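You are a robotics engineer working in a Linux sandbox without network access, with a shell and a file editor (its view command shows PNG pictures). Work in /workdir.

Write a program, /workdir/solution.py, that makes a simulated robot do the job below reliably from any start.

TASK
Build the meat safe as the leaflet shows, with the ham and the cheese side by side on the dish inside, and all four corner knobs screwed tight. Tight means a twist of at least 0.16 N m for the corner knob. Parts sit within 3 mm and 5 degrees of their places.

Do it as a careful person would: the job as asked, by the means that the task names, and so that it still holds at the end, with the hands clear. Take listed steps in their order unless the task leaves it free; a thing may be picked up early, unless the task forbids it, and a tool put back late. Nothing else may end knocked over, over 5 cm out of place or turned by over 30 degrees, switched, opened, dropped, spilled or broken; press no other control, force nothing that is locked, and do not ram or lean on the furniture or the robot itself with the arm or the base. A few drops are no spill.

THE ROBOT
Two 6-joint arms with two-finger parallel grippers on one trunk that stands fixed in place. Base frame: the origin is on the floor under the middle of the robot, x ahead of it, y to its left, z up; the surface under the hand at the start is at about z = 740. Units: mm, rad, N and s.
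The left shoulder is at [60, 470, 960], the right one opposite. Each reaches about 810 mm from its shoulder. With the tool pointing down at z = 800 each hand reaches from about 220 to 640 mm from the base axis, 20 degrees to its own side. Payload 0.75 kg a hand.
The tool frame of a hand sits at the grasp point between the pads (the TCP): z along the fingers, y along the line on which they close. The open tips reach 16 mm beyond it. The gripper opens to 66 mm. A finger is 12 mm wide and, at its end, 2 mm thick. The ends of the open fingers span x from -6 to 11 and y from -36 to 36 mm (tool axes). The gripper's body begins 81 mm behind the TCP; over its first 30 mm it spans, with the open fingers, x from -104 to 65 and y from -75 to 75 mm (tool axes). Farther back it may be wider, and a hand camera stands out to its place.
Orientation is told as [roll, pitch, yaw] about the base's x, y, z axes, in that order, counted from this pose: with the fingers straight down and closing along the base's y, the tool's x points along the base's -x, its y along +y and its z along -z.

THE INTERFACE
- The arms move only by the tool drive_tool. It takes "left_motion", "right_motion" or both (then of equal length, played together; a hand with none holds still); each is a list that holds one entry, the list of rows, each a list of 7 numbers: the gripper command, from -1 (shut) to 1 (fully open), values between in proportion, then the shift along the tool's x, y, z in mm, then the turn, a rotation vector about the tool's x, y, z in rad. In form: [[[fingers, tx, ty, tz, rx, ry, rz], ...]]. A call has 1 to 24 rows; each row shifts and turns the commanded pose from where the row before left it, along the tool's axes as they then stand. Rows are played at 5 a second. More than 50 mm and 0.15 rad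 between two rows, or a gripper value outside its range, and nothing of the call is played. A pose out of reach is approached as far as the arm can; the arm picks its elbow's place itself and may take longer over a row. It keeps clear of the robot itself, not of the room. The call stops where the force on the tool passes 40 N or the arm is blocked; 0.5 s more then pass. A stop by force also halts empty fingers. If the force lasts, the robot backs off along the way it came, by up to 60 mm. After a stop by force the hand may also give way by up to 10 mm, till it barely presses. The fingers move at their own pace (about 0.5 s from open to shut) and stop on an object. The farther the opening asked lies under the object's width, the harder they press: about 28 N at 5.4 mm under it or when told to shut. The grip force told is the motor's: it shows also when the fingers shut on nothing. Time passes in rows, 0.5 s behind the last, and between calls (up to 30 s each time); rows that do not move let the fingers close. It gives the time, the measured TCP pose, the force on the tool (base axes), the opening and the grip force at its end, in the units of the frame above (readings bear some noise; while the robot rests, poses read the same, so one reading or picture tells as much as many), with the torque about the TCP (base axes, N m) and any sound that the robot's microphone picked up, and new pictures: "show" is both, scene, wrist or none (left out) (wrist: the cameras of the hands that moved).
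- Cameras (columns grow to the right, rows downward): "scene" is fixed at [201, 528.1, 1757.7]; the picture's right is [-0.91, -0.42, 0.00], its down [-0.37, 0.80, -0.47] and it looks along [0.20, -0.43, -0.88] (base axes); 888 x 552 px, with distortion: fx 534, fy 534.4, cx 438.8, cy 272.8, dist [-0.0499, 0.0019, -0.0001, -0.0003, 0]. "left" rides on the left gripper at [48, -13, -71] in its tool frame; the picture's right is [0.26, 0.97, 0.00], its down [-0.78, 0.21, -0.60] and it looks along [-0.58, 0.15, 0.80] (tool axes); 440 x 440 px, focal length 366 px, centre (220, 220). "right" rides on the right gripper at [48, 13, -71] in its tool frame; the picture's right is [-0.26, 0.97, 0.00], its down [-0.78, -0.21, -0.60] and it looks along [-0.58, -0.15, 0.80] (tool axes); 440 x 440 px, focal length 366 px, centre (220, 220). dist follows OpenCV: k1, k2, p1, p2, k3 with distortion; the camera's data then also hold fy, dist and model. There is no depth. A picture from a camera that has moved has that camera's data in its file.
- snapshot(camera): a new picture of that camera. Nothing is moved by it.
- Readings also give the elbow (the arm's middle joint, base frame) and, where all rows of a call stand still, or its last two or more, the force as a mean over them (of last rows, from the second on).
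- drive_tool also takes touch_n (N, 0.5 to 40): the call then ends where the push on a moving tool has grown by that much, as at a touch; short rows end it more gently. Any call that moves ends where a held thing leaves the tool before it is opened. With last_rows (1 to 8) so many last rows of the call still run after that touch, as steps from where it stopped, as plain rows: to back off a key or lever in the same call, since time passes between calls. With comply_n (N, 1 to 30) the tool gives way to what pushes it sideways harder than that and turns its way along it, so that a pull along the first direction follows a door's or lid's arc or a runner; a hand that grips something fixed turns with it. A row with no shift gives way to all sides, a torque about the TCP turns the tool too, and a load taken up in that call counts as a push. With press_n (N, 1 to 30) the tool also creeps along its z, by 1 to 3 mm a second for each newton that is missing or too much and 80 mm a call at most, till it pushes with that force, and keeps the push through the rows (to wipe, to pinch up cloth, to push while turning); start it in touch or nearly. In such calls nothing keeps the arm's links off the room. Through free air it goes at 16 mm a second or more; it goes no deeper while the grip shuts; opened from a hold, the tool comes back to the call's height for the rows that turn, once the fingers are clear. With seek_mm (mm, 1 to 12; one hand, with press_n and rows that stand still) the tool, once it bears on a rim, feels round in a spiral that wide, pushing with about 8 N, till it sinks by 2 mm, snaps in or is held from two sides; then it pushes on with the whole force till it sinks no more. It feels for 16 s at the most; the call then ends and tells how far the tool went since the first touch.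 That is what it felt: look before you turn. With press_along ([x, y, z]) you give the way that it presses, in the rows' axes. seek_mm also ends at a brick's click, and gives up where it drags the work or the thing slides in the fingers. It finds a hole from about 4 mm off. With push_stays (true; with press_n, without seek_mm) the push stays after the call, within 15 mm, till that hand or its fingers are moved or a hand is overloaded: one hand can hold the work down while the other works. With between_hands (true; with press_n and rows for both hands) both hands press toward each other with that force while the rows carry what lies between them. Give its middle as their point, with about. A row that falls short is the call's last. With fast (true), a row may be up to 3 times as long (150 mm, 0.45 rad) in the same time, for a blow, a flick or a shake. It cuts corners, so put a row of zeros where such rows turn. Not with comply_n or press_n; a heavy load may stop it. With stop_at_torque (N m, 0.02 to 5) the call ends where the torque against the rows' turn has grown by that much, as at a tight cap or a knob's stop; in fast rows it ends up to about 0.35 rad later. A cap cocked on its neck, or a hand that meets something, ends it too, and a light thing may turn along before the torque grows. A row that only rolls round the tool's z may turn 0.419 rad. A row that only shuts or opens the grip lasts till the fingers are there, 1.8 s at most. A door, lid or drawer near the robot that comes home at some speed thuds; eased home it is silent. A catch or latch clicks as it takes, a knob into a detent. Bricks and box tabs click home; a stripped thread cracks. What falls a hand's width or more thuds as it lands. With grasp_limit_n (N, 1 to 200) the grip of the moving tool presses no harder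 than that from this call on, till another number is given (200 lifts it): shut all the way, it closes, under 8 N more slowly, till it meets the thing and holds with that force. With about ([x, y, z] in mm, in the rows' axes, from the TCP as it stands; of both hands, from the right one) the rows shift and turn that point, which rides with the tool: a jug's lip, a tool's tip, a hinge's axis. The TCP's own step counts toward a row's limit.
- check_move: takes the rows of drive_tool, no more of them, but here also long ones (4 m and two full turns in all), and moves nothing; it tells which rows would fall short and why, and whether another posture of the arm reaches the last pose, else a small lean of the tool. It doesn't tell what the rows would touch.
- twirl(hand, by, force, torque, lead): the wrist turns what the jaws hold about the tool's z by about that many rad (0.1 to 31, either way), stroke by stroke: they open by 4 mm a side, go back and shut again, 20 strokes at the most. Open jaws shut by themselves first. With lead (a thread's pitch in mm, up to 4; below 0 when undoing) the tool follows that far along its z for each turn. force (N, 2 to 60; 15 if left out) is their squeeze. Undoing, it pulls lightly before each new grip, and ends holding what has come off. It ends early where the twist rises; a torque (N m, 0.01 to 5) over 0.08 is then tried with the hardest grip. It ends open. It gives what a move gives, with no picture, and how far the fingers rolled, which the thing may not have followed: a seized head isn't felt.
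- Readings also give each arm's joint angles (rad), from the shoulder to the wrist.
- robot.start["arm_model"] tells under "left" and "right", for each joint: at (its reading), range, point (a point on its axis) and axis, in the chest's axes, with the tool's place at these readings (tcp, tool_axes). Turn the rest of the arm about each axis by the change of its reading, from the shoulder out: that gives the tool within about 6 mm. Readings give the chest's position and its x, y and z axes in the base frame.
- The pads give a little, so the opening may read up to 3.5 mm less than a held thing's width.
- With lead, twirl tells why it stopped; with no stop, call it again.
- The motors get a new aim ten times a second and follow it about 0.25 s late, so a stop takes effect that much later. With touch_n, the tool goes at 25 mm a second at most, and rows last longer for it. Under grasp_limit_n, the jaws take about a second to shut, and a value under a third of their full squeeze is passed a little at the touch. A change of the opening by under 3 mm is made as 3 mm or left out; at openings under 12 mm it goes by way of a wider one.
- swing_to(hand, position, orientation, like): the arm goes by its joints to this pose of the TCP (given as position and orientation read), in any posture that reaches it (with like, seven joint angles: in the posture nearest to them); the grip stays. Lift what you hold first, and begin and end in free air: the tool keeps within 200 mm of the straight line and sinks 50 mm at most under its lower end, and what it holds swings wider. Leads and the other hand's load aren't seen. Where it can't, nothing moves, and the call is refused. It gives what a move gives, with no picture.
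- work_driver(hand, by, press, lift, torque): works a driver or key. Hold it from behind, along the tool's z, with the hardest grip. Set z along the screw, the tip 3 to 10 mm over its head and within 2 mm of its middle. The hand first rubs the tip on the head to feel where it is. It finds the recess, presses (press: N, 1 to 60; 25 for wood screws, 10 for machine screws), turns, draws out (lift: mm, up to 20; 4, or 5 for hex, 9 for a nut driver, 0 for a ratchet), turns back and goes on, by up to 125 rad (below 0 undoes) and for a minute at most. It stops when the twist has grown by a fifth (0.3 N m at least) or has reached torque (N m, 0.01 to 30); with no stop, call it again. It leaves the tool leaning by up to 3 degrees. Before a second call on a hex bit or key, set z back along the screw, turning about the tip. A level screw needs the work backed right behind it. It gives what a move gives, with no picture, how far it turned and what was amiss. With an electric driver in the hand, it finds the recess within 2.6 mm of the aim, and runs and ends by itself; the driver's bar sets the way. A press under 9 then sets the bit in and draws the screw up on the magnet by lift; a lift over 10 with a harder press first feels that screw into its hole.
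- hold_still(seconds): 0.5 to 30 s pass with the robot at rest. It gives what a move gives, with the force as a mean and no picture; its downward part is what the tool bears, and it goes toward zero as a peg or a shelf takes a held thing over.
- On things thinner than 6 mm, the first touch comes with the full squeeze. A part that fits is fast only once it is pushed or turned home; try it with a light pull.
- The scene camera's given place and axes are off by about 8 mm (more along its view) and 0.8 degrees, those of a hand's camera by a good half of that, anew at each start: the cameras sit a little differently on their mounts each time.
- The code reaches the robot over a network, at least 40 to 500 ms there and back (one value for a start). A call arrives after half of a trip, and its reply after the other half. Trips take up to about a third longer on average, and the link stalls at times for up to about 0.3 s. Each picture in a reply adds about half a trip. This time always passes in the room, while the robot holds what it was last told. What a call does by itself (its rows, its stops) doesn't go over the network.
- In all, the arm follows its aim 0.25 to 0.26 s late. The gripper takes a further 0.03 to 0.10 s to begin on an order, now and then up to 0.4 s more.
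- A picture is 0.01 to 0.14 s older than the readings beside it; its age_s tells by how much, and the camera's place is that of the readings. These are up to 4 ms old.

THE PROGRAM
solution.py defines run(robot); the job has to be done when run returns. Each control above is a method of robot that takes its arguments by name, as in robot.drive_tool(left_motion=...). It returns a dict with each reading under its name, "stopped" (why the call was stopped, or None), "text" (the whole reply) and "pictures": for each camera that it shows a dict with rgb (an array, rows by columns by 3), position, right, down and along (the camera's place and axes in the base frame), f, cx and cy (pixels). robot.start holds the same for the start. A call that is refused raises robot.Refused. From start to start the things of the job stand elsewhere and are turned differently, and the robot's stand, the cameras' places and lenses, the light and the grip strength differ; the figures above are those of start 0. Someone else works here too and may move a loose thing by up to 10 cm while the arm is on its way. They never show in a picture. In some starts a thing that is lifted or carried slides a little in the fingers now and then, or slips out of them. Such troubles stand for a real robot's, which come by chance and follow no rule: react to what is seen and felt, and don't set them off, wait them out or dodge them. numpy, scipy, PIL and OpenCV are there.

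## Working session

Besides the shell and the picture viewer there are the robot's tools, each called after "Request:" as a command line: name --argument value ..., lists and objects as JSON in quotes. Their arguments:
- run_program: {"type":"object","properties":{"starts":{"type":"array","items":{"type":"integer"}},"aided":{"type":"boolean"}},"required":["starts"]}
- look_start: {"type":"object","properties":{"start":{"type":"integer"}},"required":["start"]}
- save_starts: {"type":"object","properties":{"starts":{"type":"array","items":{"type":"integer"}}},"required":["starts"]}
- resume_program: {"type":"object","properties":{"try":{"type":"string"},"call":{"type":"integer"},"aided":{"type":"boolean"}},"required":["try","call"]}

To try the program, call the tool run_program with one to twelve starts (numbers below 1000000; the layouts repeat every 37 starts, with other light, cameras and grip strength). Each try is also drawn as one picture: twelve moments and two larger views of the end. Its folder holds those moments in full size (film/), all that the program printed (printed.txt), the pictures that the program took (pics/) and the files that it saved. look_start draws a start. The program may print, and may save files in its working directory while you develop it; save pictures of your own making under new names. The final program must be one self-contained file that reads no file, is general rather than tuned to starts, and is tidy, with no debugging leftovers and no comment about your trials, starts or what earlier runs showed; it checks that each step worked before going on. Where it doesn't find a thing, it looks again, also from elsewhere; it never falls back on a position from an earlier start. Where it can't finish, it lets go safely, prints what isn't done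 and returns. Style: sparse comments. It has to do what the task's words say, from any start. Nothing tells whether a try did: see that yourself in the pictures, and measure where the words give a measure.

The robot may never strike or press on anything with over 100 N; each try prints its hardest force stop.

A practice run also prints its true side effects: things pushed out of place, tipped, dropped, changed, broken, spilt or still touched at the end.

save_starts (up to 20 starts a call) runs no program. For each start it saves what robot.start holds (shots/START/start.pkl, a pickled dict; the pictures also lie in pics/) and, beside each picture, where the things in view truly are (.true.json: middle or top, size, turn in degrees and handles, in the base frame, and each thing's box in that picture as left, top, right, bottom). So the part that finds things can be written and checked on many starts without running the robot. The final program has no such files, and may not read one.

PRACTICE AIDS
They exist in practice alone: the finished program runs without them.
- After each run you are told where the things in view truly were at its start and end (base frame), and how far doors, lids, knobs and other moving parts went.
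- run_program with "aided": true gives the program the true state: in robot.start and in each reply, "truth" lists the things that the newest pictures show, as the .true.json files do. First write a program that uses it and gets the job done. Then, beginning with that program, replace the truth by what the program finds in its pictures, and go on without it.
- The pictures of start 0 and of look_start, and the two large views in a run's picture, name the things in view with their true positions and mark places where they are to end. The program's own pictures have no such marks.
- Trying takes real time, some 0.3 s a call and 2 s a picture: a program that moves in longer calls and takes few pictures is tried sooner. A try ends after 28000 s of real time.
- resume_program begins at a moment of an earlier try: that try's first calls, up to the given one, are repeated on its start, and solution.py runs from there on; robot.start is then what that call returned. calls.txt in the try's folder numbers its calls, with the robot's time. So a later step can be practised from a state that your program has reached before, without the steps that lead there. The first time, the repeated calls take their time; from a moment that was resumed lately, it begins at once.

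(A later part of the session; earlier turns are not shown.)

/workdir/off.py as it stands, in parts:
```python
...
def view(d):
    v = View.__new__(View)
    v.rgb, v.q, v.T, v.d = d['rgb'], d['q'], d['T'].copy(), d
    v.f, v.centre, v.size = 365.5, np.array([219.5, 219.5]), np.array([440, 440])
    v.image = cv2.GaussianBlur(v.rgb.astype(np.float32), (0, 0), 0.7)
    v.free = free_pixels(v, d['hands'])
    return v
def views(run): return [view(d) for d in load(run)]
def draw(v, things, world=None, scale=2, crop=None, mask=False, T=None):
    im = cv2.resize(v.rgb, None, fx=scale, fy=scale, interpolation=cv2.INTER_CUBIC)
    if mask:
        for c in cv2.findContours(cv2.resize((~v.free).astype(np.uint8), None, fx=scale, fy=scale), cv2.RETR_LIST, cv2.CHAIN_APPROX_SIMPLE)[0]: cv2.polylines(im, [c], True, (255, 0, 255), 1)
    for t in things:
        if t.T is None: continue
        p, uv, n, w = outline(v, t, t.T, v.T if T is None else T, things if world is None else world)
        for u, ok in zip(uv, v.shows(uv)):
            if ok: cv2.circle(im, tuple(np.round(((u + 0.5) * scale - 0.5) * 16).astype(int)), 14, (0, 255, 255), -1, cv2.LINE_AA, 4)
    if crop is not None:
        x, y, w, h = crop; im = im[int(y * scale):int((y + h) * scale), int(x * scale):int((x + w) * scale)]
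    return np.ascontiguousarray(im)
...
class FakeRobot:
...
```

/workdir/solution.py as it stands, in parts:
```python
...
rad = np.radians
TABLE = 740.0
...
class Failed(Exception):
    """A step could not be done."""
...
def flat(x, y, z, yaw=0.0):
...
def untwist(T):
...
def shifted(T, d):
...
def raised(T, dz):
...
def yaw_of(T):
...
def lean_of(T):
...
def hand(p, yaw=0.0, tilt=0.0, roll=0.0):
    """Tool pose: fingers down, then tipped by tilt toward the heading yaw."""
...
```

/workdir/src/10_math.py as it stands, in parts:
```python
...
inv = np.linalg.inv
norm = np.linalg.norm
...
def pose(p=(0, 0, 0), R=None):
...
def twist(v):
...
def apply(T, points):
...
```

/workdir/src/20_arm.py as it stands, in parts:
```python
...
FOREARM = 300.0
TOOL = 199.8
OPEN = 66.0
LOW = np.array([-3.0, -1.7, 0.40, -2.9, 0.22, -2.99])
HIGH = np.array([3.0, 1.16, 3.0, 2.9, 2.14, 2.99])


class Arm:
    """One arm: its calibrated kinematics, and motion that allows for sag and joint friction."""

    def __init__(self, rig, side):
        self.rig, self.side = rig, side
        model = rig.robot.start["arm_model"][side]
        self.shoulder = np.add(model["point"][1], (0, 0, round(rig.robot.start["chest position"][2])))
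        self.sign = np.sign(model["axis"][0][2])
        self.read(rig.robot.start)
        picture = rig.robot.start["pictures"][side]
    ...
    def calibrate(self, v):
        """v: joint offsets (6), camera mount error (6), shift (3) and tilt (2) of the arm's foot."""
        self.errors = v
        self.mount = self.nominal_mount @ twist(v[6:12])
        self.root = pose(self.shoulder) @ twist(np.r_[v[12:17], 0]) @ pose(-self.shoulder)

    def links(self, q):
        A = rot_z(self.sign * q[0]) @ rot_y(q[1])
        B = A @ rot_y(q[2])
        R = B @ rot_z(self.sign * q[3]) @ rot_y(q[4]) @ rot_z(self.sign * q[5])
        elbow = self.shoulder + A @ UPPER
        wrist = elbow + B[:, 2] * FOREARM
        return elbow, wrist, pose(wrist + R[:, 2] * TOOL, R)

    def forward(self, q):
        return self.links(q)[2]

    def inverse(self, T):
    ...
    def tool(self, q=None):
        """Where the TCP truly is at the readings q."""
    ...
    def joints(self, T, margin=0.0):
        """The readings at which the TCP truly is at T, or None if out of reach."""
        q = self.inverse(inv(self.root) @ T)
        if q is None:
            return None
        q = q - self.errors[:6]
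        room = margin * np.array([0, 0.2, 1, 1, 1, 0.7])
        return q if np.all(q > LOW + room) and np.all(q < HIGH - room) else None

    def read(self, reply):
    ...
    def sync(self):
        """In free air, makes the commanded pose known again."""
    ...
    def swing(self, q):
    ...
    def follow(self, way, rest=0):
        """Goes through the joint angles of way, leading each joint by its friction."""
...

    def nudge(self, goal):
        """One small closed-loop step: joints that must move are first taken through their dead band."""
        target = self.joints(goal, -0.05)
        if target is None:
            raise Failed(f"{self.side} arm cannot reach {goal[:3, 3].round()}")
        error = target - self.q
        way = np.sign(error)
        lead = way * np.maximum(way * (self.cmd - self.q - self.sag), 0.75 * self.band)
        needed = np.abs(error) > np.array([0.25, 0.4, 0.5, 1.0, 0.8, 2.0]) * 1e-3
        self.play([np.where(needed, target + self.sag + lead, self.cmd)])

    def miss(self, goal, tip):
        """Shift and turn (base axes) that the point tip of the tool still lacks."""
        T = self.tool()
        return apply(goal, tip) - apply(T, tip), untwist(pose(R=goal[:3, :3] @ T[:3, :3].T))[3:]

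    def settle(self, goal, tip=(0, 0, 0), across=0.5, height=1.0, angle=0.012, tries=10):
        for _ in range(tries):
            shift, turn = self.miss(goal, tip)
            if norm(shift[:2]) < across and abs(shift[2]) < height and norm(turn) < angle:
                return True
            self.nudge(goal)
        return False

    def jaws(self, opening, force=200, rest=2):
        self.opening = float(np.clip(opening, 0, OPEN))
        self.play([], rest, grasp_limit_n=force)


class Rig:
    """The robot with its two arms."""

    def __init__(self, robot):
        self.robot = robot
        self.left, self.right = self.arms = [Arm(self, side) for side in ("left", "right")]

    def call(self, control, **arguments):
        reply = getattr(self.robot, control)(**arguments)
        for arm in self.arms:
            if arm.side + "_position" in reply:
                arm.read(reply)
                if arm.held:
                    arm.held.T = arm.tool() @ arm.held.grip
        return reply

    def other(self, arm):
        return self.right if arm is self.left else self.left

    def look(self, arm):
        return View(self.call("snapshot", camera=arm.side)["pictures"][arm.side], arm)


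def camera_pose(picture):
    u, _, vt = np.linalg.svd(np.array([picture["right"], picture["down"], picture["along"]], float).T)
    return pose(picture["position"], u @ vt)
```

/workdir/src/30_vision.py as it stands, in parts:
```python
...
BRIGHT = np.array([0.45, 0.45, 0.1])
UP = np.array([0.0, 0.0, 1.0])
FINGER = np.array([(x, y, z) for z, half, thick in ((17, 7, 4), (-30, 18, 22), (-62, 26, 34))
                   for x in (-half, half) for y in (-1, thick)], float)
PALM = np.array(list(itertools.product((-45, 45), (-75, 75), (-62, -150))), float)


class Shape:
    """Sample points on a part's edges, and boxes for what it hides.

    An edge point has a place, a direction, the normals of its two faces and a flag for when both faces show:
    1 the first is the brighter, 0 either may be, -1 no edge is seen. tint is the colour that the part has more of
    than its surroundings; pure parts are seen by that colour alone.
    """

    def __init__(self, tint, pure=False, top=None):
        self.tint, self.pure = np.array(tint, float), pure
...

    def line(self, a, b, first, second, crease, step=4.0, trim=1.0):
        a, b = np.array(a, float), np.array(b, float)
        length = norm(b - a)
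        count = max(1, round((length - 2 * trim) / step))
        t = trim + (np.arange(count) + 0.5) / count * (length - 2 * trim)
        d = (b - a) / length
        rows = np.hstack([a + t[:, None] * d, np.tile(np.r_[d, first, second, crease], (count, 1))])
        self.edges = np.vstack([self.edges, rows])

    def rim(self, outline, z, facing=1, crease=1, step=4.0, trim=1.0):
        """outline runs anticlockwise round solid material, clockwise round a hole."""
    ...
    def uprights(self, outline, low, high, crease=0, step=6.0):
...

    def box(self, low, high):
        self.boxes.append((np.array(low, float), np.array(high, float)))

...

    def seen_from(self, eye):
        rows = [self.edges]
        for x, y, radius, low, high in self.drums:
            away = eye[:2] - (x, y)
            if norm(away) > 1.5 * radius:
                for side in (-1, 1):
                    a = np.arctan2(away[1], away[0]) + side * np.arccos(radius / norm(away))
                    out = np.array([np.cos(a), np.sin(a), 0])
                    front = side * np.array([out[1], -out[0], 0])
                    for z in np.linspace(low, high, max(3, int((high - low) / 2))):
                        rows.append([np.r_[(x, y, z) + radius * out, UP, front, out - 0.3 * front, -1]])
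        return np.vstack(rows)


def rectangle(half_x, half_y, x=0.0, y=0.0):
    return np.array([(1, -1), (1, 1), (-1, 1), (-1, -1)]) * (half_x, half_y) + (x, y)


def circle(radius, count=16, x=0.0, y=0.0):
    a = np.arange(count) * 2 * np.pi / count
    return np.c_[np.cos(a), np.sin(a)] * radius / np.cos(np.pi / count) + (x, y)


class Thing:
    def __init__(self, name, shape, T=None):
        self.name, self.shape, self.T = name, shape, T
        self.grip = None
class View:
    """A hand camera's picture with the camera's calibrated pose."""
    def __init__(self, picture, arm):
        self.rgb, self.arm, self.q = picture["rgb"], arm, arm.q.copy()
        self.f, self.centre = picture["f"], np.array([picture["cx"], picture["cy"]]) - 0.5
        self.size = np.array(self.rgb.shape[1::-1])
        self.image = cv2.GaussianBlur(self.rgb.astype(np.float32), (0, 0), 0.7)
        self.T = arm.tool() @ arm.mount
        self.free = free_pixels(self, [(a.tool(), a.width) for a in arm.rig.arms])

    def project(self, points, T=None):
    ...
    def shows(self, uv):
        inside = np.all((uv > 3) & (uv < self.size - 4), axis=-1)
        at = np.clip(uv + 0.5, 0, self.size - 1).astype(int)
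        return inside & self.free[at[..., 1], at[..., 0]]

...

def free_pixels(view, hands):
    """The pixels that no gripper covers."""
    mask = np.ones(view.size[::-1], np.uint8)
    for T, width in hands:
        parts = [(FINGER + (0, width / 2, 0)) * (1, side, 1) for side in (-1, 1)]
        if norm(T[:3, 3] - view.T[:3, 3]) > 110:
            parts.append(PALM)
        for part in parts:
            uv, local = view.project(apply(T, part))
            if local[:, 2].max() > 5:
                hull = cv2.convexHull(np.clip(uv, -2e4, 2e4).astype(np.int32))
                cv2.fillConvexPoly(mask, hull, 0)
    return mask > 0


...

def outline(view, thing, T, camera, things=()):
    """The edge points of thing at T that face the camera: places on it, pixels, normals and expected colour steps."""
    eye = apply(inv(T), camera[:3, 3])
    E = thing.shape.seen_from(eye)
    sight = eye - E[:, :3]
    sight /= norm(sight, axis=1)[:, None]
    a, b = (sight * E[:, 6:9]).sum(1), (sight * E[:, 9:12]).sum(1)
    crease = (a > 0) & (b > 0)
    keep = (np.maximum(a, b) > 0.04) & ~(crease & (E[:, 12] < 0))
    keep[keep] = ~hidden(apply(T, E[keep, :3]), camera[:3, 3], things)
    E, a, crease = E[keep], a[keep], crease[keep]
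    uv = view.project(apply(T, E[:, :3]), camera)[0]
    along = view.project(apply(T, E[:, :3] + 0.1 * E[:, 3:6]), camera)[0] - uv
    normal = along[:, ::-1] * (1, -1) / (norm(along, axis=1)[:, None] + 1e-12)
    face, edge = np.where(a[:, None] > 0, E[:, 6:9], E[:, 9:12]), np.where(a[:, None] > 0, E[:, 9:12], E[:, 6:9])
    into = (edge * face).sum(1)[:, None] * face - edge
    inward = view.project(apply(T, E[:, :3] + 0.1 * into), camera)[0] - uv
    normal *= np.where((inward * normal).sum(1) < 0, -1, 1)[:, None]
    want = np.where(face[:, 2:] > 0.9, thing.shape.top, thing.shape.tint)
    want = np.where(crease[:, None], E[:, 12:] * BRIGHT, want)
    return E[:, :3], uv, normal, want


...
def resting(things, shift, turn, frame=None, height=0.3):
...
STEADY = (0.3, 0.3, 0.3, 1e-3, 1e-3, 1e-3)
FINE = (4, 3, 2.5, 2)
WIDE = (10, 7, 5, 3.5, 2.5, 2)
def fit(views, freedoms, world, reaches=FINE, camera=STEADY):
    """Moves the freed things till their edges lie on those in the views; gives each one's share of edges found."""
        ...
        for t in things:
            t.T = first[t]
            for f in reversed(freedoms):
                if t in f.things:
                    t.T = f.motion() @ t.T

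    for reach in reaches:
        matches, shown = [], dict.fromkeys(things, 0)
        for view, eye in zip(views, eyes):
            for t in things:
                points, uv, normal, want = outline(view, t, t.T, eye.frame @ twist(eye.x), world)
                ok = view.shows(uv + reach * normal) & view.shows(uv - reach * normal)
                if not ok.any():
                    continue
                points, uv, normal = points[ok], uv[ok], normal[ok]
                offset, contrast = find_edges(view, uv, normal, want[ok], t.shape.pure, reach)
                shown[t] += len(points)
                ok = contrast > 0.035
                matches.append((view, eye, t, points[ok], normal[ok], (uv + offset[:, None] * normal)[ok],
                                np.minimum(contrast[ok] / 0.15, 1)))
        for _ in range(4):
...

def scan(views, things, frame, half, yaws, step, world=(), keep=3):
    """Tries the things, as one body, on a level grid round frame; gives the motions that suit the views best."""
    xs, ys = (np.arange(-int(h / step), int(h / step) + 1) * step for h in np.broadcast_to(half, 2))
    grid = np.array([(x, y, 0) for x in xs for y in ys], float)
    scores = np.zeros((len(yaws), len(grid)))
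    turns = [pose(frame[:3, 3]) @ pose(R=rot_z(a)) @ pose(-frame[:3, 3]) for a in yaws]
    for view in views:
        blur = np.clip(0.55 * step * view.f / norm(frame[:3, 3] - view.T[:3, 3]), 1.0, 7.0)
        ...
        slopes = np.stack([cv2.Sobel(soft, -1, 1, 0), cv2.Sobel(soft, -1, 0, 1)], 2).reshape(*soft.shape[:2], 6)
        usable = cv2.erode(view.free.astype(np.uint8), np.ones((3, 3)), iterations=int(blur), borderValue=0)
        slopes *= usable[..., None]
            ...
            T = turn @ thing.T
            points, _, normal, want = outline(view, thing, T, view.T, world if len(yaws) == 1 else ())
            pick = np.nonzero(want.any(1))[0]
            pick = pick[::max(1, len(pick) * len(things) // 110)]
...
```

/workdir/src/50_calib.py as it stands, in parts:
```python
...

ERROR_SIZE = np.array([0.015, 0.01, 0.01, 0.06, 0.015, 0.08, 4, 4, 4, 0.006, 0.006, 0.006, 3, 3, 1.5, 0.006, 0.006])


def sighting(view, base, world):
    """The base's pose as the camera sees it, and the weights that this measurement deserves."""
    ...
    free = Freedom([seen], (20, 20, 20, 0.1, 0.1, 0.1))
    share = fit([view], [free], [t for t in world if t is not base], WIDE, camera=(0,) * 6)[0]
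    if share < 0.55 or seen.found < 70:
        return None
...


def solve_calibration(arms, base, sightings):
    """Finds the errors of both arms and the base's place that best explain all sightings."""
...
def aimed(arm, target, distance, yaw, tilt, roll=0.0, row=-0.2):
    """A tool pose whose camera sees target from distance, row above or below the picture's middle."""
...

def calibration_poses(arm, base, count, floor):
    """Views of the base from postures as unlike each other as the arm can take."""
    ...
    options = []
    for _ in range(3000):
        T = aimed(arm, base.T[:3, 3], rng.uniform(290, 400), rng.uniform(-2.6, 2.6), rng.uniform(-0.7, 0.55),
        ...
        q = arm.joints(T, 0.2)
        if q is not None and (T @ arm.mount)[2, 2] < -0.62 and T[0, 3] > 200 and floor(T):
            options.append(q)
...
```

```bash
cd /workdir; python3 - <<'EOF'
import re
p='src/10_math.py'; s=open(p).read()
s+='''

def boxes(*corners):
    """Boxes given by their low and high corners, each as a 3x5 array of axes, middle and half sizes."""
    return np.array([np.c_[np.eye(3), np.add(a, b) / 2, np.abs(np.subtract(b, a)) / 2] for a, b in corners]).reshape(-1, 3, 5)


def moved(T, B):
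    out = np.concatenate([T[:3, :3] @ B[:, :, :4], B[:, :, 4:]], axis=2)
    out[:, :, 3] += T[:3, 3]
    return out


def gap(A, B, enough=60.0):
    """The least separation of any box of A from any of B; below zero where they overlap."""
    d = B[None, :, :, 3] - A[:, None, :, 3]
    rough = (np.abs(np.einsum("abi,bij->abj", d, B[:, :, :3])) - B[:, :, 4]).max(2) - norm(A[:, :, 4], axis=1)[:, None]
    i, j = np.nonzero(rough < enough)
    if not len(i):
        return enough
    a, b = A[i], B[j]
    u, v = a[:, :, :3].transpose(0, 2, 1), b[:, :, :3].transpose(0, 2, 1)
    axes = np.concatenate([u, v, np.cross(u[:, :, None], v[:, None]).reshape(-1, 9, 3) + 1e-9], axis=1)
    axes /= norm(axes, axis=2, keepdims=True)
    apart = np.abs(axes @ d[i, j][..., None]) - np.abs(axes @ a[:, :, :3]) @ a[:, :, 4:] - np.abs(axes @ b[:, :, :3]) @ b[:, :, 4:]
    return min(enough, apart.max(1).min())


def hidden(points, eye, B):
    """Which points the boxes hide from the eye."""
    start = np.einsum("pbi,bij->pbj", points[:, None] - B[:, :, 3], B[:, :, :3])
    ray = np.einsum("bi,bij->bj", eye - B[:, :, 3], B[:, :, :3]) - start + 1e-9
    a, b = (0.35 - B[:, :, 4] - start) / ray, (B[:, :, 4] - 0.35 - start) / ray
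    enter, leave = np.minimum(a, b).max(2), np.maximum(a, b).min(2)
    return ((enter < leave) & (leave > 0) & (enter < 1)).any(1)
'''
open(p,'w').write(s)

p='src/20_arm.py'; s=open(p).read()
s=s.replace('''HIGH = np.array([3.0, 1.16, 3.0, 2.9, 2.14, 2.99])
''','''HIGH = np.array([3.0, 1.16, 3.0, 2.9, 2.14, 2.99])
FINGER = boxes(((-7.5, 0, 16), (8.5, 4.5, 9)), ((-10.5, 0, 9), (10.5, 9, -3)), ((-15, 0, -3), (15, 15, -20)),
               ((-20, 0, -20), (20, 23, -40)), ((-25, 0, -40), (25, 31, -62)))
GRIPPER = boxes(((-22, -75, -60), (22, 75, -105)), ((35, -33, -62), (66, 33, -97)), ((-105, -25, -86), (-45, 25, -142)),
                ((-60, -34, -81), (50, 34, -135)), ((-34, -34, -135), (34, 34, -225)))
LIMB = boxes(((-32, -32, -20), (32, 32, FOREARM + 20)))


def fingers(opening):
    one = moved(pose((0, opening / 2, 0)), FINGER)
    return np.concatenate([one, moved(pose(R=np.diag([1.0, -1.0, 1.0])), one)])
''')
s=s.replace('''        return elbow, wrist, pose(wrist + R[:, 2] * TOOL, R)

    def forward(self, q):
        return self.links(q)[2]
''','''        return pose(elbow, B), pose(wrist + R[:, 2] * TOOL, R)

    def forward(self, q):
        return self.links(q)[1]

    def body(self, q=None, opening=None, load=None):
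        """Boxes round forearm, gripper and fingers, and round a load given in the tool's axes."""
        forearm, T = (self.root @ link for link in self.links((self.q if q is None else q) + self.errors[:6]))
        parts = [GRIPPER, fingers(self.width if opening is None else opening)] + ([] if load is None else [load])
        return np.concatenate([moved(forearm, LIMB), moved(T, np.concatenate(parts))])
''')
s=s.replace('''        self.root = pose(self.shoulder) @ twist(np.r_[v[12:17], 0]) @ pose(-self.shoulder)
''','''        self.root = pose(self.shoulder) @ twist(np.r_[v[12:17], 0]) @ pose(-self.shoulder)
        self.unroot = inv(self.root)
''').replace("q = self.inverse(inv(self.root) @ T)","q = self.inverse(self.unroot @ T)")
open(p,'w').write(s)

p='src/30_vision.py'; s=open(p).read()
s=s.replace('''FINGER = np.array([(x, y, z) for z, half, thick in ((17, 7, 4), (-30, 18, 22), (-62, 26, 34))
                   for x in (-half, half) for y in (-1, thick)], float)
PALM = np.array(list(itertools.product((-45, 45), (-75, 75), (-62, -150))), float)
''','''FINGER_OUTLINE = np.array([(x, y, z) for z, half, thick in ((17, 7, 4), (-30, 18, 22), (-62, 26, 34))
                           for x in (-half, half) for y in (-1, thick)], float)
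''')
a=s.index('    """Sample points on a part'); b=s.index('    def line(')
s=s[:a]+'''    """Sample points on a part's edges, with boxes for the room it takes (solid) and for what it hides (opaque).

    An edge point has a place, a direction, the normals of its two faces and a flag for when both faces show:
    1 the first is the brighter, 0 either may be, -1 no edge is seen. tint is the colour that the part has more of
    than its surroundings; pure parts are seen by that colour alone.
    """

    def __init__(self, tint, solid, opaque=None, pure=False, top=None):
        self.tint, self.pure = np.array(tint, float), pure
        self.top = self.tint if top is None else top
        self.solid, self.opaque = solid, solid if opaque is None else opaque
        self.edges = np.zeros((0, 13))
        self.hull = None

'''+s[b:]
a=s.index('    def box(self'); b=s.index('def rectangle')
s=s[:a]+'''    def seen_from(self, eye):
        """The edge points, with those on the outline of the rounded hull as the eye sees it."""
        if self.hull is None:
            return self.edges
        rays = self.hull - eye
        axes = np.linalg.svd(rays.mean(0)[None])[2]
        flattened = (rays @ axes[1:].T / (rays @ axes[:1].T)).astype(np.float32)
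        ring = self.hull[cv2.convexHull(flattened, returnPoints=False)[:, 0]]
        sides = np.roll(ring, -1, 0) - ring
        ends = np.cumsum(norm(sides, axis=1))
        marks = np.arange(0.5, 48) / 48 * ends[-1]
        k = np.searchsorted(ends, marks)
        along = sides[k] / norm(sides[k], axis=1)[:, None]
        points = ring[k] + sides[k] + along * (marks - ends[k])[:, None]
        front = (eye - points) / norm(eye - points, axis=1)[:, None]
        out = np.cross(along, front)
        out *= (np.sign((out * (points - ring.mean(0))).sum(1)) / norm(out, axis=1))[:, None]
        return np.vstack([self.edges, np.c_[points, along, front, out - 0.3 * front, -np.ones(48)]])


def turned(*profile):
    """Points on a round body with these radii and heights."""
    return np.vstack([np.c_[circle(radius, 32), np.full(32, z)] for radius, z in profile])


'''+s[b:]
s=s.replace("np.c_[np.cos(a), np.sin(a)] * radius / np.cos(np.pi / count) + (x, y)","np.c_[np.cos(a), np.sin(a)] * radius / np.cos(np.pi / count) + (x, y)")
s=s.replace('''        self.free = free_pixels(self, [(a.tool(), a.width) for a in arm.rig.arms])
''','''        self.blockers = arm.rig.other(arm).body()
        self.free = np.ones(self.rgb.shape[:2], np.uint8)
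        for side in (-1, 1):
            finger = apply(arm.tool(), (FINGER_OUTLINE + (0, arm.width / 2, 0)) * (1, side, 1))
            cv2.fillConvexPoly(self.free, cv2.convexHull(self.project(finger)[0].astype(np.int32)), 0)
''')
s=s.replace("return inside & self.free[at[..., 1], at[..., 0]]","return inside & (self.free[at[..., 1], at[..., 0]] > 0)")
a=s.index('def free_pixels'); b=s.index('def outline')
s=s[:a]+'''def opaque(things):
    return np.concatenate([boxes()] + [moved(t.T, t.shape.opaque) for t in things if t.T is not None])


def solid(things):
    return np.concatenate([boxes()] + [moved(t.T, t.shape.solid) for t in things if t.T is not None])


'''+s[b:]
s=s.replace("def outline(view, thing, T, camera, things=()):","def outline(view, thing, T, camera, cover):")
s=s.replace("camera[:3, 3], things)","camera[:3, 3], cover)")
s=s.replace('''        for view, eye in zip(views, eyes):
            for t in things:
                points, uv, normal, want = outline(view, t, t.T, eye.frame @ twist(eye.x), world)
''','''        for view, eye in zip(views, eyes):
            cover = np.concatenate([opaque(world), view.blockers])
            for t in things:
                points, uv, normal, want = outline(view, t, t.T, eye.frame @ twist(eye.x), cover)
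''')
s=s.replace('''            points, _, normal, want = outline(view, thing, T, view.T, world if len(yaws) == 1 else ())
''','''            points, _, normal, want = outline(view, thing, T, view.T, moved(turn, opaque(things)))
''').replace("def scan(views, things, frame, half, yaws, step, world=(), keep=3):","def scan(views, things, frame, half, yaws, step, keep=3):")
s=s.replace("view.free.astype(np.uint8), np.ones","view.free, np.ones")
open(p,'w').write(s)
EOF
cat > src/40_parts.py <<'EOF'


# ---------------------------------------------------------------- the parts

WOOD = (0.0, 1.5, -1.5)
GREEN = (-1.6, 1.6, 0.0)
RED = (1.5, -1.5, 0.0)
YELLOW = (0.5, 0.7, -1.2)
WHITE = (0.1, 0.3, 0.6)
BASE_TOP = 28.6
RECESS = 3.0
POST_HEIGHT = 124.0
TENON = 14.0
STUD = 24.0
BOARD = 12.0
RACK_TOP = 22.0
CORNERS = np.array([(97.0, 72.0), (-97.0, 72.0), (-97.0, -72.0), (97.0, -72.0)])


def slab(half_x, half_y, low, high, x=0.0, y=0.0):
    return (x - half_x, y - half_y, low), (x + half_x, y + half_y, high)


def walls(half_x, half_y, width, low, high):
    return [slab(half_x, width / 2, low, high, y=side * (half_y - width / 2)) for side in (-1, 1)] + \
           [slab(width / 2, half_y, low, high, x=side * (half_x - width / 2)) for side in (-1, 1)]


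def base_shape():
    """Origin: middle of the top face, x along its length."""
    s = Shape(WOOD, boxes(slab(115, 90, -BASE_TOP, -RECESS), *walls(115, 90, 38, -BASE_TOP, 0)), top=BRIGHT)
    s.rim(rectangle(115, 90), 0, step=6, trim=8)
    for x, y in CORNERS:
        s.rim(rectangle(8.25, 8.25, x, y)[::-1], 0, step=3, trim=1.5)
    return s


def frame_shape():
    """Origin: middle of the top face."""
    s = Shape(WOOD, boxes(*walls(115, 90, 37.3, -BOARD, 0)), top=BRIGHT)
    s.rim(rectangle(115, 90), 0, step=6, trim=8)
    s.rim(rectangle(77.7, 52.7)[::-1], 0, step=6, trim=3)
    for x, y in CORNERS:
        s.rim(circle(3.8, 8, x, y)[::-1], 0, trim=0)
    return s


def post_shape():
    """Origin: middle of the shoulder above the tenon; the grooves face +x and +y."""
    tenon = slab(7.5, 7.5, -TENON, 0)
    core = [((*low, 0), (*high, POST_HEIGHT)) for low, high in
            (((-13, -13), (6, 6)), ((-13, -13), (13, -4)), ((-13, -13), (-4, 13)), ((4, 4), (13, 13)))]
    s = Shape(WOOD, boxes(tenon, slab(13, 13, 0, POST_HEIGHT), slab(3, 3, POST_HEIGHT, POST_HEIGHT + STUD)),
              boxes(tenon, *core, slab(2.2, 2.2, POST_HEIGHT + 1, POST_HEIGHT + STUD - 1)), top=BRIGHT)
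    section = np.array([(13, -13), (13, -4), (6, -4), (6, 4), (13, 4), (13, 13),
                        (4, 13), (4, 6), (-4, 6), (-4, 13), (-13, 13), (-13, -13)], float)
    s.rim(section, POST_HEIGHT, crease=0, step=2.5)
    s.rim(section, 0, facing=-1, crease=-1, step=2.5)
    s.uprights(section, 1, POST_HEIGHT - 1)
    s.rim(rectangle(7.5, 7.5), -TENON, facing=-1, crease=-1, step=2.5, trim=2)
    s.uprights(rectangle(7.5, 7.5), 2 - TENON, 0, step=2.5)
    s.hull = turned((2.9, POST_HEIGHT), (2.9, POST_HEIGHT + STUD - 1), (2.0, POST_HEIGHT + STUD))
    return s


def panel_shape(half, border=15.0):
    """Origin: middle of the lower edge, x along it."""
    bars = [slab(half, 3, z, z + border) for z in (0, POST_HEIGHT - border)] + \
           [slab(border / 2, 3, 0, POST_HEIGHT, x=side * (half - border / 2)) for side in (-1, 1)]
    s = Shape(GREEN, boxes(slab(half, 3, 0, POST_HEIGHT)), boxes(*bars), pure=True)
    s.rim(rectangle(half, 3), POST_HEIGHT, crease=0, step=5)
    s.rim(rectangle(half, 3), 0, facing=-1, crease=-1, step=5)
    s.uprights(rectangle(half, 3), 1, POST_HEIGHT - 1, crease=-1)
    return s


def lid_shape():
    """Origin: middle of the underside of its flange."""
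    s = Shape(GREEN, boxes(slab(83, 58, 0, 8), slab(77, 52, -6, 0), slab(11, 11, 8, 32)), pure=True)
    s.rim(rectangle(83, 58), 8, crease=-1, step=5, trim=5)
    s.rim(rectangle(83, 58), 0, facing=-1, crease=-1, step=5, trim=5)
    for x in (-39.8, 39.8):
        s.rim(rectangle(27.8, 43, x)[::-1], 8, crease=-1, step=6, trim=3)
    return s


def dish_shape():
    """Origin: middle of the foot."""
    s = Shape(WHITE, boxes(slab(72, 47, 0, 3), *walls(75, 50, 3, 0, 18)), boxes(slab(71, 46, 0, 17)))
    s.rim(rectangle(75, 49.7), 17, crease=-1, trim=13)
    s.rim(rectangle(74, 49), 0.5, facing=-1, crease=-1, trim=13)
    return s


def round_shape(tint, pure, *profile):
    """Origin: middle of the foot."""
    radius, height = np.max(profile, axis=0)
    s = Shape(tint, boxes(slab(radius, radius, 0, height)), boxes(slab(0.6 * radius, 0.6 * radius, 1, height - 1)), pure)
    s.hull = turned(*profile)
    return s


def cheese_shape():
    return round_shape(YELLOW, True, (24.8, 0), (26.5, 3), (26.5, 31), (23.4, 36))


def knob_shape():
    return round_shape(WHITE, False, (12, 0), (12.2, 17), (8, 21))


def ham_shape():
    """Origin: middle of the foot, y along its length; the outline is that of the lean meat."""
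    s = Shape(RED, boxes(slab(25, 37, 0, 38)), boxes(slab(15, 26, 2, 35)), pure=True)
    s.hull = np.array([(x * half_x, y * half_y, z) for half_x, half_y, z in ((20, 34, 1), (22, 37, 19), (20, 34, 37))
                       for x, y in np.r_[rectangle(1, 0.8), rectangle(0.7, 1)]])
    return s


def rack_shape(half_x, half_y, height):
    return Shape(WOOD, boxes(slab(half_x, half_y, 0, height)))
EOF
python3 - <<'EOF'
import re
p='/workdir/off.py'; s=open(p).read()
s=s.replace("    v.free = free_pixels(v, d['hands'])\n","""    v.blockers = d.get('blockers', boxes())
    T, w = d['hands'][0 if d['side'] == 'left' else 1]
    v.free = np.ones(v.rgb.shape[:2], np.uint8)
    for side in (-1, 1):
        cv2.fillConvexPoly(v.free, cv2.convexHull(v.project(apply(T, (FINGER_OUTLINE + (0, w / 2, 0)) * (1, side, 1)))[0].astype(np.int32)), 0)
""").replace("(~v.free).astype(np.uint8)","1 - v.free").replace("things if world is None else world)","np.concatenate([opaque(things if world is None else world), v.blockers]))")
open(p,'w').write(s)
EOF
python3 vw.py 006_start0; python3 vw.py 006_start0 "range(33,45)" 6 0.7
```

```text
[(0, 'cal', 'l'), (1, 'cal', 'l'), (2, 'cal', 'l'), (3, 'cal', 'l'), (4, 'cal', 'l'), (5, 'cal', 'l'), (6, 'cal', 'l'), (7, 'cal', 'l'), (8, 'cal', 'l'), (9, 'cal', 'r'), (10, 'cal', 'r'), (11, 'cal', 'r'), (12, 'cal', 'r'), (13, 'cal', 'r'), (14, 'cal', 'r'), (15, 'cal', 'r'), (16, 'cal', 'r'), (17, 'cal', 'r'), (18, 'posts', 'l'), (19, 'posts', 'l'), (20, 'posts', 'l'), (21, 'posts', 'l'), (22, 'posts', 'l'), (23, 'panels', 'l'), (24, 'panels', 'l'), (25, 'panels', 'l'), (26, 'panels', 'l'), (27, 'frame', 'r'), (28, 'frame', 'r'), (29, 'frame', 'r'), (30, 'knob', 'r'), (31, 'knob', 'r'), (32, 'knob', 'r'), (33, 'lid', 'r'), (34, 'lid', 'r'), (35, 'lid',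 'r'), (36, 'cheese', 'r'), (37, 'cheese', 'r'), (38, 'dish', 'l'), (39, 'dish', 'l'), (40, 'fingers', 'l'), (41, 'fingers', 'l'), (42, 'fingers', 'l'), (43, 'fingers', 'l'), (44, 'pre', 'l'), (45, 'pre', 'l'), (46, 'held', 'l'), (47, 'held', 'l'), (48, 'held', 'l'), (49, 'obs', 'r'), (50, 'obs', 'r'), (51, 'obs', 'r')]
```

View /workdir/v/s.png

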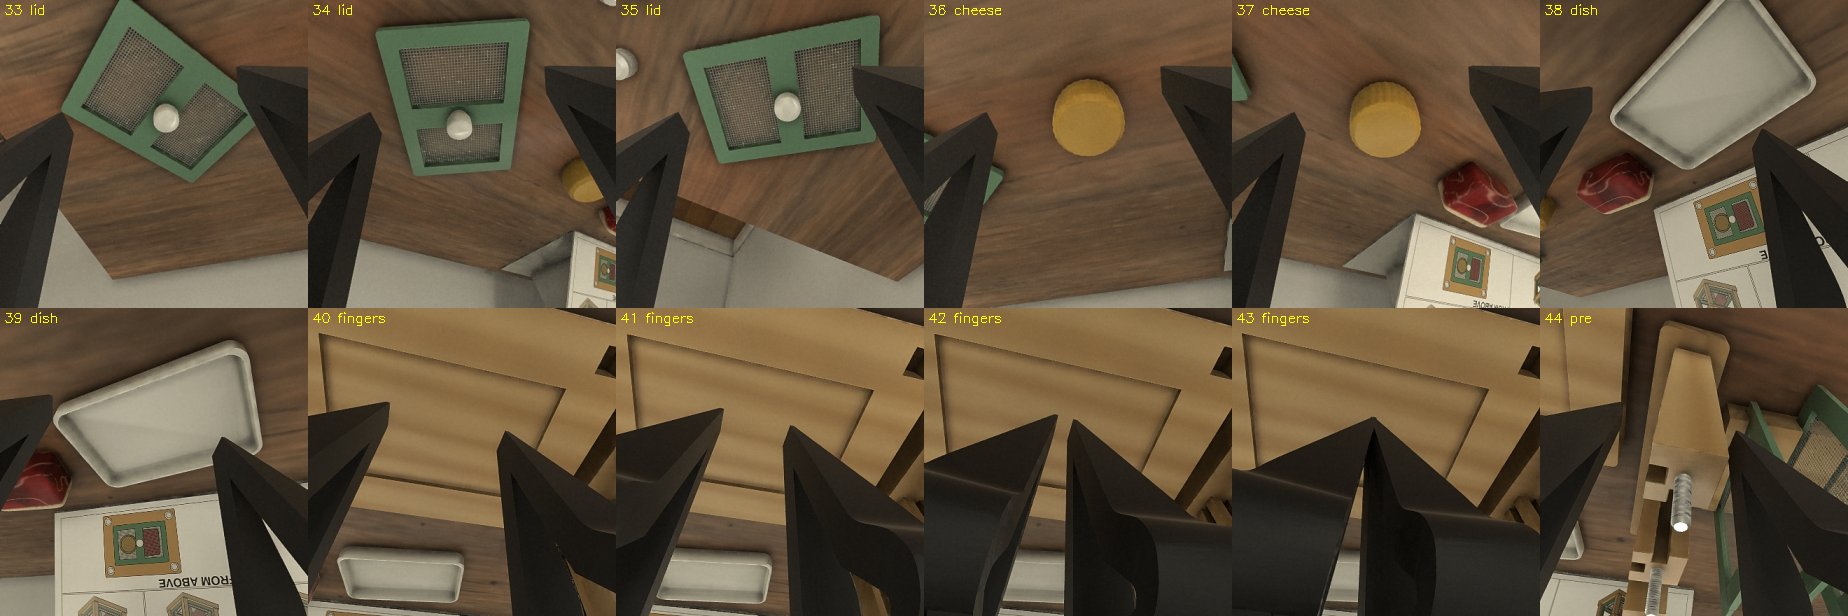

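```bash
cd /workdir; python3 - <<'EOF'
p='src/20_arm.py'; s=open(p).read()
a=s.index('class Rig:'); b=s.index('def camera_pose')
s=s[:a]+s[b:]
a=s.index('    def nudge('); b=s.index('    def miss(')
s=s[:a]+s[b:]
a=s.index('    def settle('); b=s.index('    def jaws(')
s=s[:a]+s[b:]
open(p,'w').write(s)
p='src/50_calib.py'; s=open(p).read()
s=s.replace("0.006, 3, 3, 1.5, 0.006, 0.006]","0.006, 5, 5, 1.5, 0.006, 0.006]")
s=s.replace("def calibration_poses(arm, base, count, floor):","def calibration_poses(arm, base, count, obstacles):").replace("T[0, 3] > 200 and floor(T):","gap(arm.body(q), obstacles) > 45:").replace("range(3000)","range(2000)")
open(p,'w').write(s)
EOF
cat > src/60_rig.py <<'EOF'


# ---------------------------------------------------------------- moving about and looking

FURNITURE = boxes(((-400, -1500, 500), (1500, 1500, TABLE)), ((-400, -250, 500), (110, 250, 1800)))
ROOM = 22.0


class Rig:
    """Both arms among the things on the table."""

    def __init__(self, robot):
        self.robot = robot
        self.left, self.right = self.arms = [Arm(self, side) for side in ("left", "right")]
        self.world = []
        self.keep_out = boxes()
        self.rng = np.random.default_rng(0)

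    def call(self, control, **arguments):
        reply = getattr(self.robot, control)(**arguments)
        for arm in self.arms:
            if arm.side + "_position" in reply:
                arm.read(reply)
                if arm.held:
                    arm.held.T = arm.tool() @ arm.held.grip
        return reply

    def other(self, arm):
        return self.right if arm is self.left else self.left

    def look(self, arm):
        for _ in range(3):
            before = arm.tool()
            picture = self.call("snapshot", camera=arm.side)["pictures"][arm.side]
            if norm(untwist(inv(before) @ arm.tool()) * (1, 1, 1, 200, 200, 200)) < 0.5:
                break
        return View(picture, arm)

    def scenery(self, *skip):
        return np.concatenate([FURNITURE, self.keep_out, solid(t for t in self.world if t not in skip)])

    def obstacles(self, arm, *skip):
        return np.concatenate([self.scenery(arm.held, *skip), self.other(arm).body()])

    def route(self, arm, goal):
        """Joint angles, row by row, of a free way to the joint angles goal; None if none is found."""
        obstacles = self.obstacles(arm)
        load = moved(arm.held.grip, arm.held.shape.solid) if arm.held else None
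        ends = [(arm.tool(q)[:3, 3], gap(arm.body(q, load=load), obstacles)) for q in (arm.q, goal)]

        def leg(a, b):
            length = np.abs(b - a) @ (450, 500, 450, 170, 220, 90) + 1e-6
            way, t, room = [], 0.0, gap(arm.body(a, load=load), obstacles)
            while t < 1:
                t = min(1.0, t + min(np.clip(room, 14, 36 if arm.held else 55) / length, 0.13 / (np.abs(b - a).max() + 1e-6)))
                way.append(a + (b - a) * t)
                room = gap(arm.body(way[-1], load=load), obstacles)
                here = arm.tool(way[-1])[:3, 3]
                if room < min([ROOM] + [start - 1 + 0.15 * norm(here - place) for place, start in ends]):
                    return None
            return way

        def above(q, height):
            found = arm.joints(raised(arm.tool(q), height))
            return q - (0, height / 500, 0, 0, 0, 0) if found is None else found

        def detours():
            yield []
            for height in (50, 100, 170):
                yield from ([above(arm.q, height)], [above(goal, height)], [above(arm.q, height), above(goal, height)])
            for _ in range(150):
                vias = [above(arm.q + (goal - arm.q) * t, self.rng.uniform(0, 200)) for t in np.sort(self.rng.random(2))]
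                yield [np.clip(q + self.rng.normal(size=6) * (0.2, 0.2, 0.15, 0.2, 0.2, 0.3), LOW, HIGH) for q in vias]

        for vias in detours():
            way = [arm.q]
            for stop in vias + [goal]:
                part = leg(way[-1], stop)
                if part is None:
                    break
                way += part
            else:
                return way[1:]
        return None

    def travel(self, arm, goal, rest=1):
        way = self.route(arm, goal)
        if way is None:
            raise Failed(f"the {arm.side} arm finds no free way")
        arm.sync()
        arm.follow(way, rest)

    def park(self, arm):
        side = np.sign(arm.shoulder[1])
        goal = arm.joints(hand((290, 430 * side, 1090), -0.2 * side))
        if np.abs(goal - arm.q).max() > 0.1:
            self.travel(arm, goal, rest=0)

    def viewpoints(self, arms, points, distance, slope, taken):
        """Arms and joint angles from which the points show, seen at about this slope and unlike the views taken."""
        target, options = points.mean(0), []
        seen = np.array([(v.T[:3, 3] - target) / norm(v.T[:3, 3] - target) for v in taken]).reshape(-1, 3)
        for arm, far, yaw, tilt, roll in itertools.product(arms, (1, 1.3, 1.7), np.arange(16) * np.pi / 8,
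                                                           (-0.6, -0.3, 0, 0.25, 0.5, 0.75), (-0.45, 0, 0.45)):
            T = aimed(arm, target, distance * far, yaw, tilt, roll)
            q = arm.joints(T, 0.1)
            if q is not None:
                eye = apply(T, arm.mount[:3, 3])
                sight = (eye - target) / norm(eye - target)
                alike = np.clip(np.abs(seen @ sight).max(initial=0) - 0.6, 0, 1) / 0.4
                cost = 2 * (far - 1) + 2 * abs(np.arcsin(sight[2]) - slope) + 3 * alike ** 2 + 0.2 * np.abs(q - arm.q).sum()
                options.append((cost, arm, q, eye))
        options.sort(key=lambda o: o[0])
        covers = {arm: np.concatenate([opaque(self.world), self.other(arm).body()]) for arm in arms}
        obstacles = {arm: self.obstacles(arm) for arm in arms}
        ranked = []
        for cost, arm, q, eye in options:
            if len(ranked) >= 4 and cost > ranked[3][0]:
                break
            if gap(arm.body(q, OPEN), obstacles[arm]) > ROOM + 3:
                ranked.append((cost + 6 * hidden(points, eye, covers[arm]).mean(), arm, q))
                ranked.sort(key=lambda o: o[0])
        return [(arm, q) for _, arm, q in ranked[:4]]

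    def observe(self, arms, points, distance, slope=1.0, count=1, taken=()):
        """Takes count pictures of the points from different sides."""
        views = []
        for _ in range(count):
            for arm, q in self.viewpoints(arms, np.atleast_2d(points), distance, slope, list(taken) + views):
                way = self.route(arm, q)
                if way:
                    arm.sync()
                    arm.opening = OPEN
                    arm.follow(way, rest=1)
                    views.append(self.look(arm))
                    break
        return views
EOF
cat > src/70_survey.py <<'EOF'


# ---------------------------------------------------------------- finding the parts

def surface(things):
    """A few points just above the things, to aim at."""
    B = solid(things)
    return B[:, :, 3] + np.outer(np.abs(B[:, 2, :3]) * B[:, :, 4] @ np.ones(3) + 2, UP)


def match(views, things, centre, half, yaws, step, world, keep=4):
    """Puts the things, as one body, where the views show them best; gives the share of their edges found there."""
    start = [shifted(t.T, np.r_[centre[:2] - np.mean([t.T[:2, 3] for t in things], axis=0), 0]) for t in things]
    middle = pose(np.mean([T[:3, 3] for T in start], axis=0))
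    others = [t for t in world if t not in things and t.T is not None]
    best = 0.0, [t.T for t in things]
    for t, T in zip(things, start):
        t.T = T
    for motion in scan(views, things, middle, half, yaws, step, keep):
        for t, T in zip(things, start):
            t.T = motion @ T
        share = np.mean(fit(views, [resting(things, 10, 0.2, motion @ middle)], others, WIDE, LOOSE))
        if share > best[0] and gap(solid(things), solid(others)) > -12:
            best = share, [t.T for t in things]
    for t, T in zip(things, best[1]):
        t.T = T
    return best[0]


class Bench(Rig):
    """Knows where the parts are."""

    def __init__(self, robot):
        super().__init__(robot)
        post, knob = post_shape(), knob_shape()
        self.base = Thing("base", base_shape(), flat(400, 0, TABLE + BASE_TOP, np.pi / 2))
        self.dish, self.ham, self.cheese = (Thing(name, shape(), flat(0, 0, TABLE)) for name, shape in
                                            (("dish", dish_shape), ("ham", ham_shape), ("cheese", cheese_shape)))
        self.posts = [Thing("post", post, flat(60 * k, 0, TABLE + RACK_TOP)) for k in range(4)]
        self.panels = [Thing("panel", panel_shape(half), flat(0, 48 * k, TABLE + 8)) for k, half in enumerate((65, 90, 65, 90))]
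        self.frame = Thing("top frame", frame_shape(), flat(0, 0, TABLE + BOARD))
        self.knobs = [Thing("knob", knob, flat(0, 0, TABLE)) for _ in range(4)]
        self.lid = Thing("lid", lid_shape(), flat(0, 0, TABLE + 6))

    def free_arms(self):
        return [arm for arm in self.arms if not arm.held]

    def find_base(self):
        self.keep_out = boxes(((150, -900, TABLE), (900, 900, 915)), ((700, -900, TABLE), (900, 900, 1100)))
        for spot in ((400, 0), (400, 150), (400, -150), (500, 0), (300, 0)):
            arm = self.left if spot[1] >= 0 else self.right
            for view in self.observe([arm], (*spot, TABLE + BASE_TOP), 430, 1.3):
                best = 0.75, None
                middle = pose((*spot, TABLE + BASE_TOP))
                for motion in scan([view], [Thing("base", self.base.shape, middle)], middle, 200, rad(np.arange(0, 180, 4)), 8, 6):
                    trial = Thing("base", self.base.shape, motion @ middle)
                    share = fit([view], [resting([trial], 10, 0.1)], [], WIDE, (15, 15, 15, 0.05, 0.05, 0.05))[0]
                    if share > best[0] and trial.found > 100:
                        best = share, trial.T
                if best[1] is not None:
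                    self.base.T = best[1]
                    return
            self.park(arm)
        raise Failed("the base is not to be seen")

    def calibrate(self):
        """The readings are some degrees off: learns by how much from pictures of the base."""
        x, y = self.base.T[:2, 3]
        self.keep_out = boxes(((150, y + 110, TABLE), (900, 900, 915)), ((150, -900, TABLE), (900, 900, 800)),
                              ((x + 300, -900, TABLE), (900, 900, 1050)))
        sightings = []
        for arm in self.arms:
            self.park(self.other(arm))
            for q in calibration_poses(arm, self.base, 10, self.obstacles(arm)):
                self.travel(arm, q, rest=2)
                view = self.look(arm)
                trial = Thing("base", self.base.shape, self.base.T)
                known = sum(s[0] is arm for s in sightings)
                for motion in scan([view], [trial], trial.T, 90 if known < 3 else 30, rad(np.arange(-12, 13, 3)), 5):
                    seen = sighting(view, Thing("base", trial.shape, motion @ trial.T))
                    if seen:
                        sightings.append(seen)
                        solve_calibration(self.arms, self.base, sightings)
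                        break
            if sum(s[0] is arm for s in sightings) < 6:
                raise Failed(f"the {arm.side} camera does not make out the base")
        misses = solve_calibration(self.arms, self.base, sightings)
        solve_calibration(self.arms, self.base, [s for s, miss in zip(sightings, misses) if miss < max(5, 2.5 * np.median(misses))])
        self.world.append(self.base)
        self.misses = misses

    def find(self, things, spot, half, yaws, step, distance, views=None, enough=0.6):
        """Searches round spot till the things are made out in two pictures at least."""
        views = [] if views is None else views
        height = surface(things)[:, 2].mean()
        for k, offset in enumerate([(0, 0), (0, 0), (0, -1), (0, 1), (-1, 0), (1, 0), (0, 0)]):
            if len(views) >= 2 and match(views[-5:], things, np.array(spot), half, yaws, step, self.world) > enough:
                self.world += [t for t in things if t not in self.world]
                return views
            aim = np.r_[np.add(spot, np.multiply(offset, half) * 0.7), height]
            arm = min(self.free_arms(), key=lambda a: norm(a.shoulder - aim))
            if norm(self.other(arm).tool()[:2, 3] - aim[:2]) < 330 and not self.other(arm).held:
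                self.park(self.other(arm))
            views += self.observe([arm], aim, distance, 1.1, taken=views[-1:])
        raise Failed(f"the {things[0].name} is not to be seen")

    def survey(self):
        for arm in self.arms:
            arm.swing(arm.joints(hand((290, 430 * np.sign(arm.shoulder[1]), 1090))))
        self.find_base()
        self.calibrate()
        near = lambda x, y: self.base.T[:2, 3] + (x, y)
        turns = lambda whole, step: rad(np.arange(0, whole, step))
        self.find([self.frame], near(0, -290), 120, turns(180, 4), 8, 400)
        views = None
        for knob in self.knobs:
            views = self.find([knob], near(10, -440), (230, 200), [0], 4, 380, views)
        self.find([self.lid], near(280, -410), 190, turns(180, 6), 8, 380)
        views = self.find([self.cheese], near(210, -200), 200, [0], 6, 380)
        self.find([self.ham], near(200, -150), 200, turns(180, 20), 7, 350, views)
        self.find([self.dish], near(200, 50), 150, turns(180, 6), 8, 350)
        self.find(self.posts, near(80, 190), (150, 100), rad(np.arange(-30, 31, 3)), 5, 300)
        self.find(self.panels, near(40, 340), 170, turns(360, 5), 8, 330)
EOF
python3 - <<'EOF'
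p='/workdir/src/50_calib.py'; s=open(p).read()
s=s.replace("def sighting(view, base, world):","def sighting(view, base):").replace("[t for t in world if t is not base]","[]").replace("share < 0.55","share < 0.72")
open(p,'w').write(s)
p='/workdir/src/30_vision.py'; s=open(p).read()
s=s.replace("FINE = (4,","LOOSE = (1.0, 1.0, 1.0, 4e-3, 4e-3, 4e-3)\nFINE = (4,")
open(p,'w').write(s)
EOF
cat > src/dev.py <<'EOF'


# ---------------------------------------------------------------- dev
import pickle, time, os, io, sys, traceback
np.set_printoptions(suppress=True, precision=2, linewidth=170)
VIEWS = []
CALLS = [0]
LAST = {}
_call = Rig.call
def call(self, control, **a):
    r = _call(self, control, **a)
    CALLS[0] += 1
    LAST['reply'] = r
    if r.get('stopped'): print('   STOP', CALLS[0], control, r['stopped'])
    return r
Rig.call = call
_look = Rig.look
def look(self, arm):
    v = _look(self, arm)
    names = [f.name for f in traceback.extract_stack()[:-1] if f.name not in ('observe', 'run', '<module>', 'wrapped')]
    VIEWS.append(dict(rgb=v.rgb, T=v.T, side=arm.side, q=arm.q.copy(), tag='/'.join(names[-2:]), call=CALLS[0], truth=LAST['reply'].get('truth'),
                      hands=[(a.tool(), a.width) for a in self.arms], mount=arm.mount, errors=arm.errors.copy(), blockers=v.blockers,
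                      things=[(t.name, t.shape.solid[0, 0, 4], t.T.copy()) for t in self.world]))
    v.index = len(VIEWS) - 1
    return v
Rig.look = look
def dump():
    pickle.dump(VIEWS, open('views.pkl', 'wb'))
def show(T): return f"{T[:3,3].round(1)} yaw {np.degrees(yaw_of(T)):.1f} lean {np.degrees(lean_of(T)):.1f}"
class _P(pickle.Pickler):
    def persistent_id(self, o):
        if isinstance(o, type) and globals().get(o.__name__) is o: return o.__name__
        if o is LAST.get('robot'): return 'ROBOT'
class _U(pickle.Unpickler):
    def persistent_load(self, k): return LAST.get('robot') if k == 'ROBOT' else globals()[k]
def save(job, name):
    _P(open(f'ck_{name}.pkl', 'wb')).dump((job, CALLS[0])); print(f'CHECKPOINT {name} call {CALLS[0]} clock {LAST["reply"].get("clock")} cpu {time.process_time():.0f}')
def restore(path):
    job, CALLS[0] = _U(open(path, 'rb')).load()
    return job
EOF
cat > exp4.py <<'EOF'

_match = match
def match(views, things, *a, **k):
    t0 = time.process_time(); r = _match(views, things, *a, **k)
    print('  match', things[0].name, [v.index for v in views], round(r, 2), show(things[0].T), f'{time.process_time()-t0:.1f}s')
    return r
def run(robot):
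    LAST['robot'] = robot
    job = Bench(robot)
    try:
        job.survey()
        print(job.misses)
        save(job, 'survey')
    except Failed as e: print('FAILED', e); print(getattr(job, 'misses', None))
    finally:
        dump()
EOF
cat > mk.sh <<'EOF'
#!/bin/bash
cd /workdir; cat src/[1-9]*.py src/dev.py $1 > solution.py; python3 -c "import ast;ast.parse(open('solution.py').read())"
EOF
chmod +x mk.sh; ./mk.sh exp4.py; cat > t1.py <<'EOF'
from off import *
import time
j=Bench(FakeRobot(0))
j.keep_out = boxes(((150, -900, TABLE), (900, 900, 915)), ((700, -900, TABLE), (900, 900, 1100)))
j.right.q=j.right.joints(hand((290,-430,1090))); j.left.q=j.left.joints(hand((290,430,1090)))
t=time.time(); vp=j.viewpoints([j.left],np.array([[400,0,768.]]),430,1.3,[]); print(time.time()-t,[(j.left.tool(q)[:3,3]) for a,q in vp])
t=time.time(); w=j.route(j.left,vp[0][1]); print(time.time()-t,len(w))
t=time.time(); print(len(calibration_poses(j.left,j.base,10,j.obstacles(j.left))),time.time()-t)
EOF
python3 t1.py
```

```text
0.06215810775756836 [array([ 364.71,  106.88, 1093.32]), array([ 326.5 ,   85.24, 1093.32]), array([ 368.57,  119.71, 1089.22]), array([ 416.77,  122.63, 1089.22])]
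0.011149883270263672 20
10 0.31704187393188477
```

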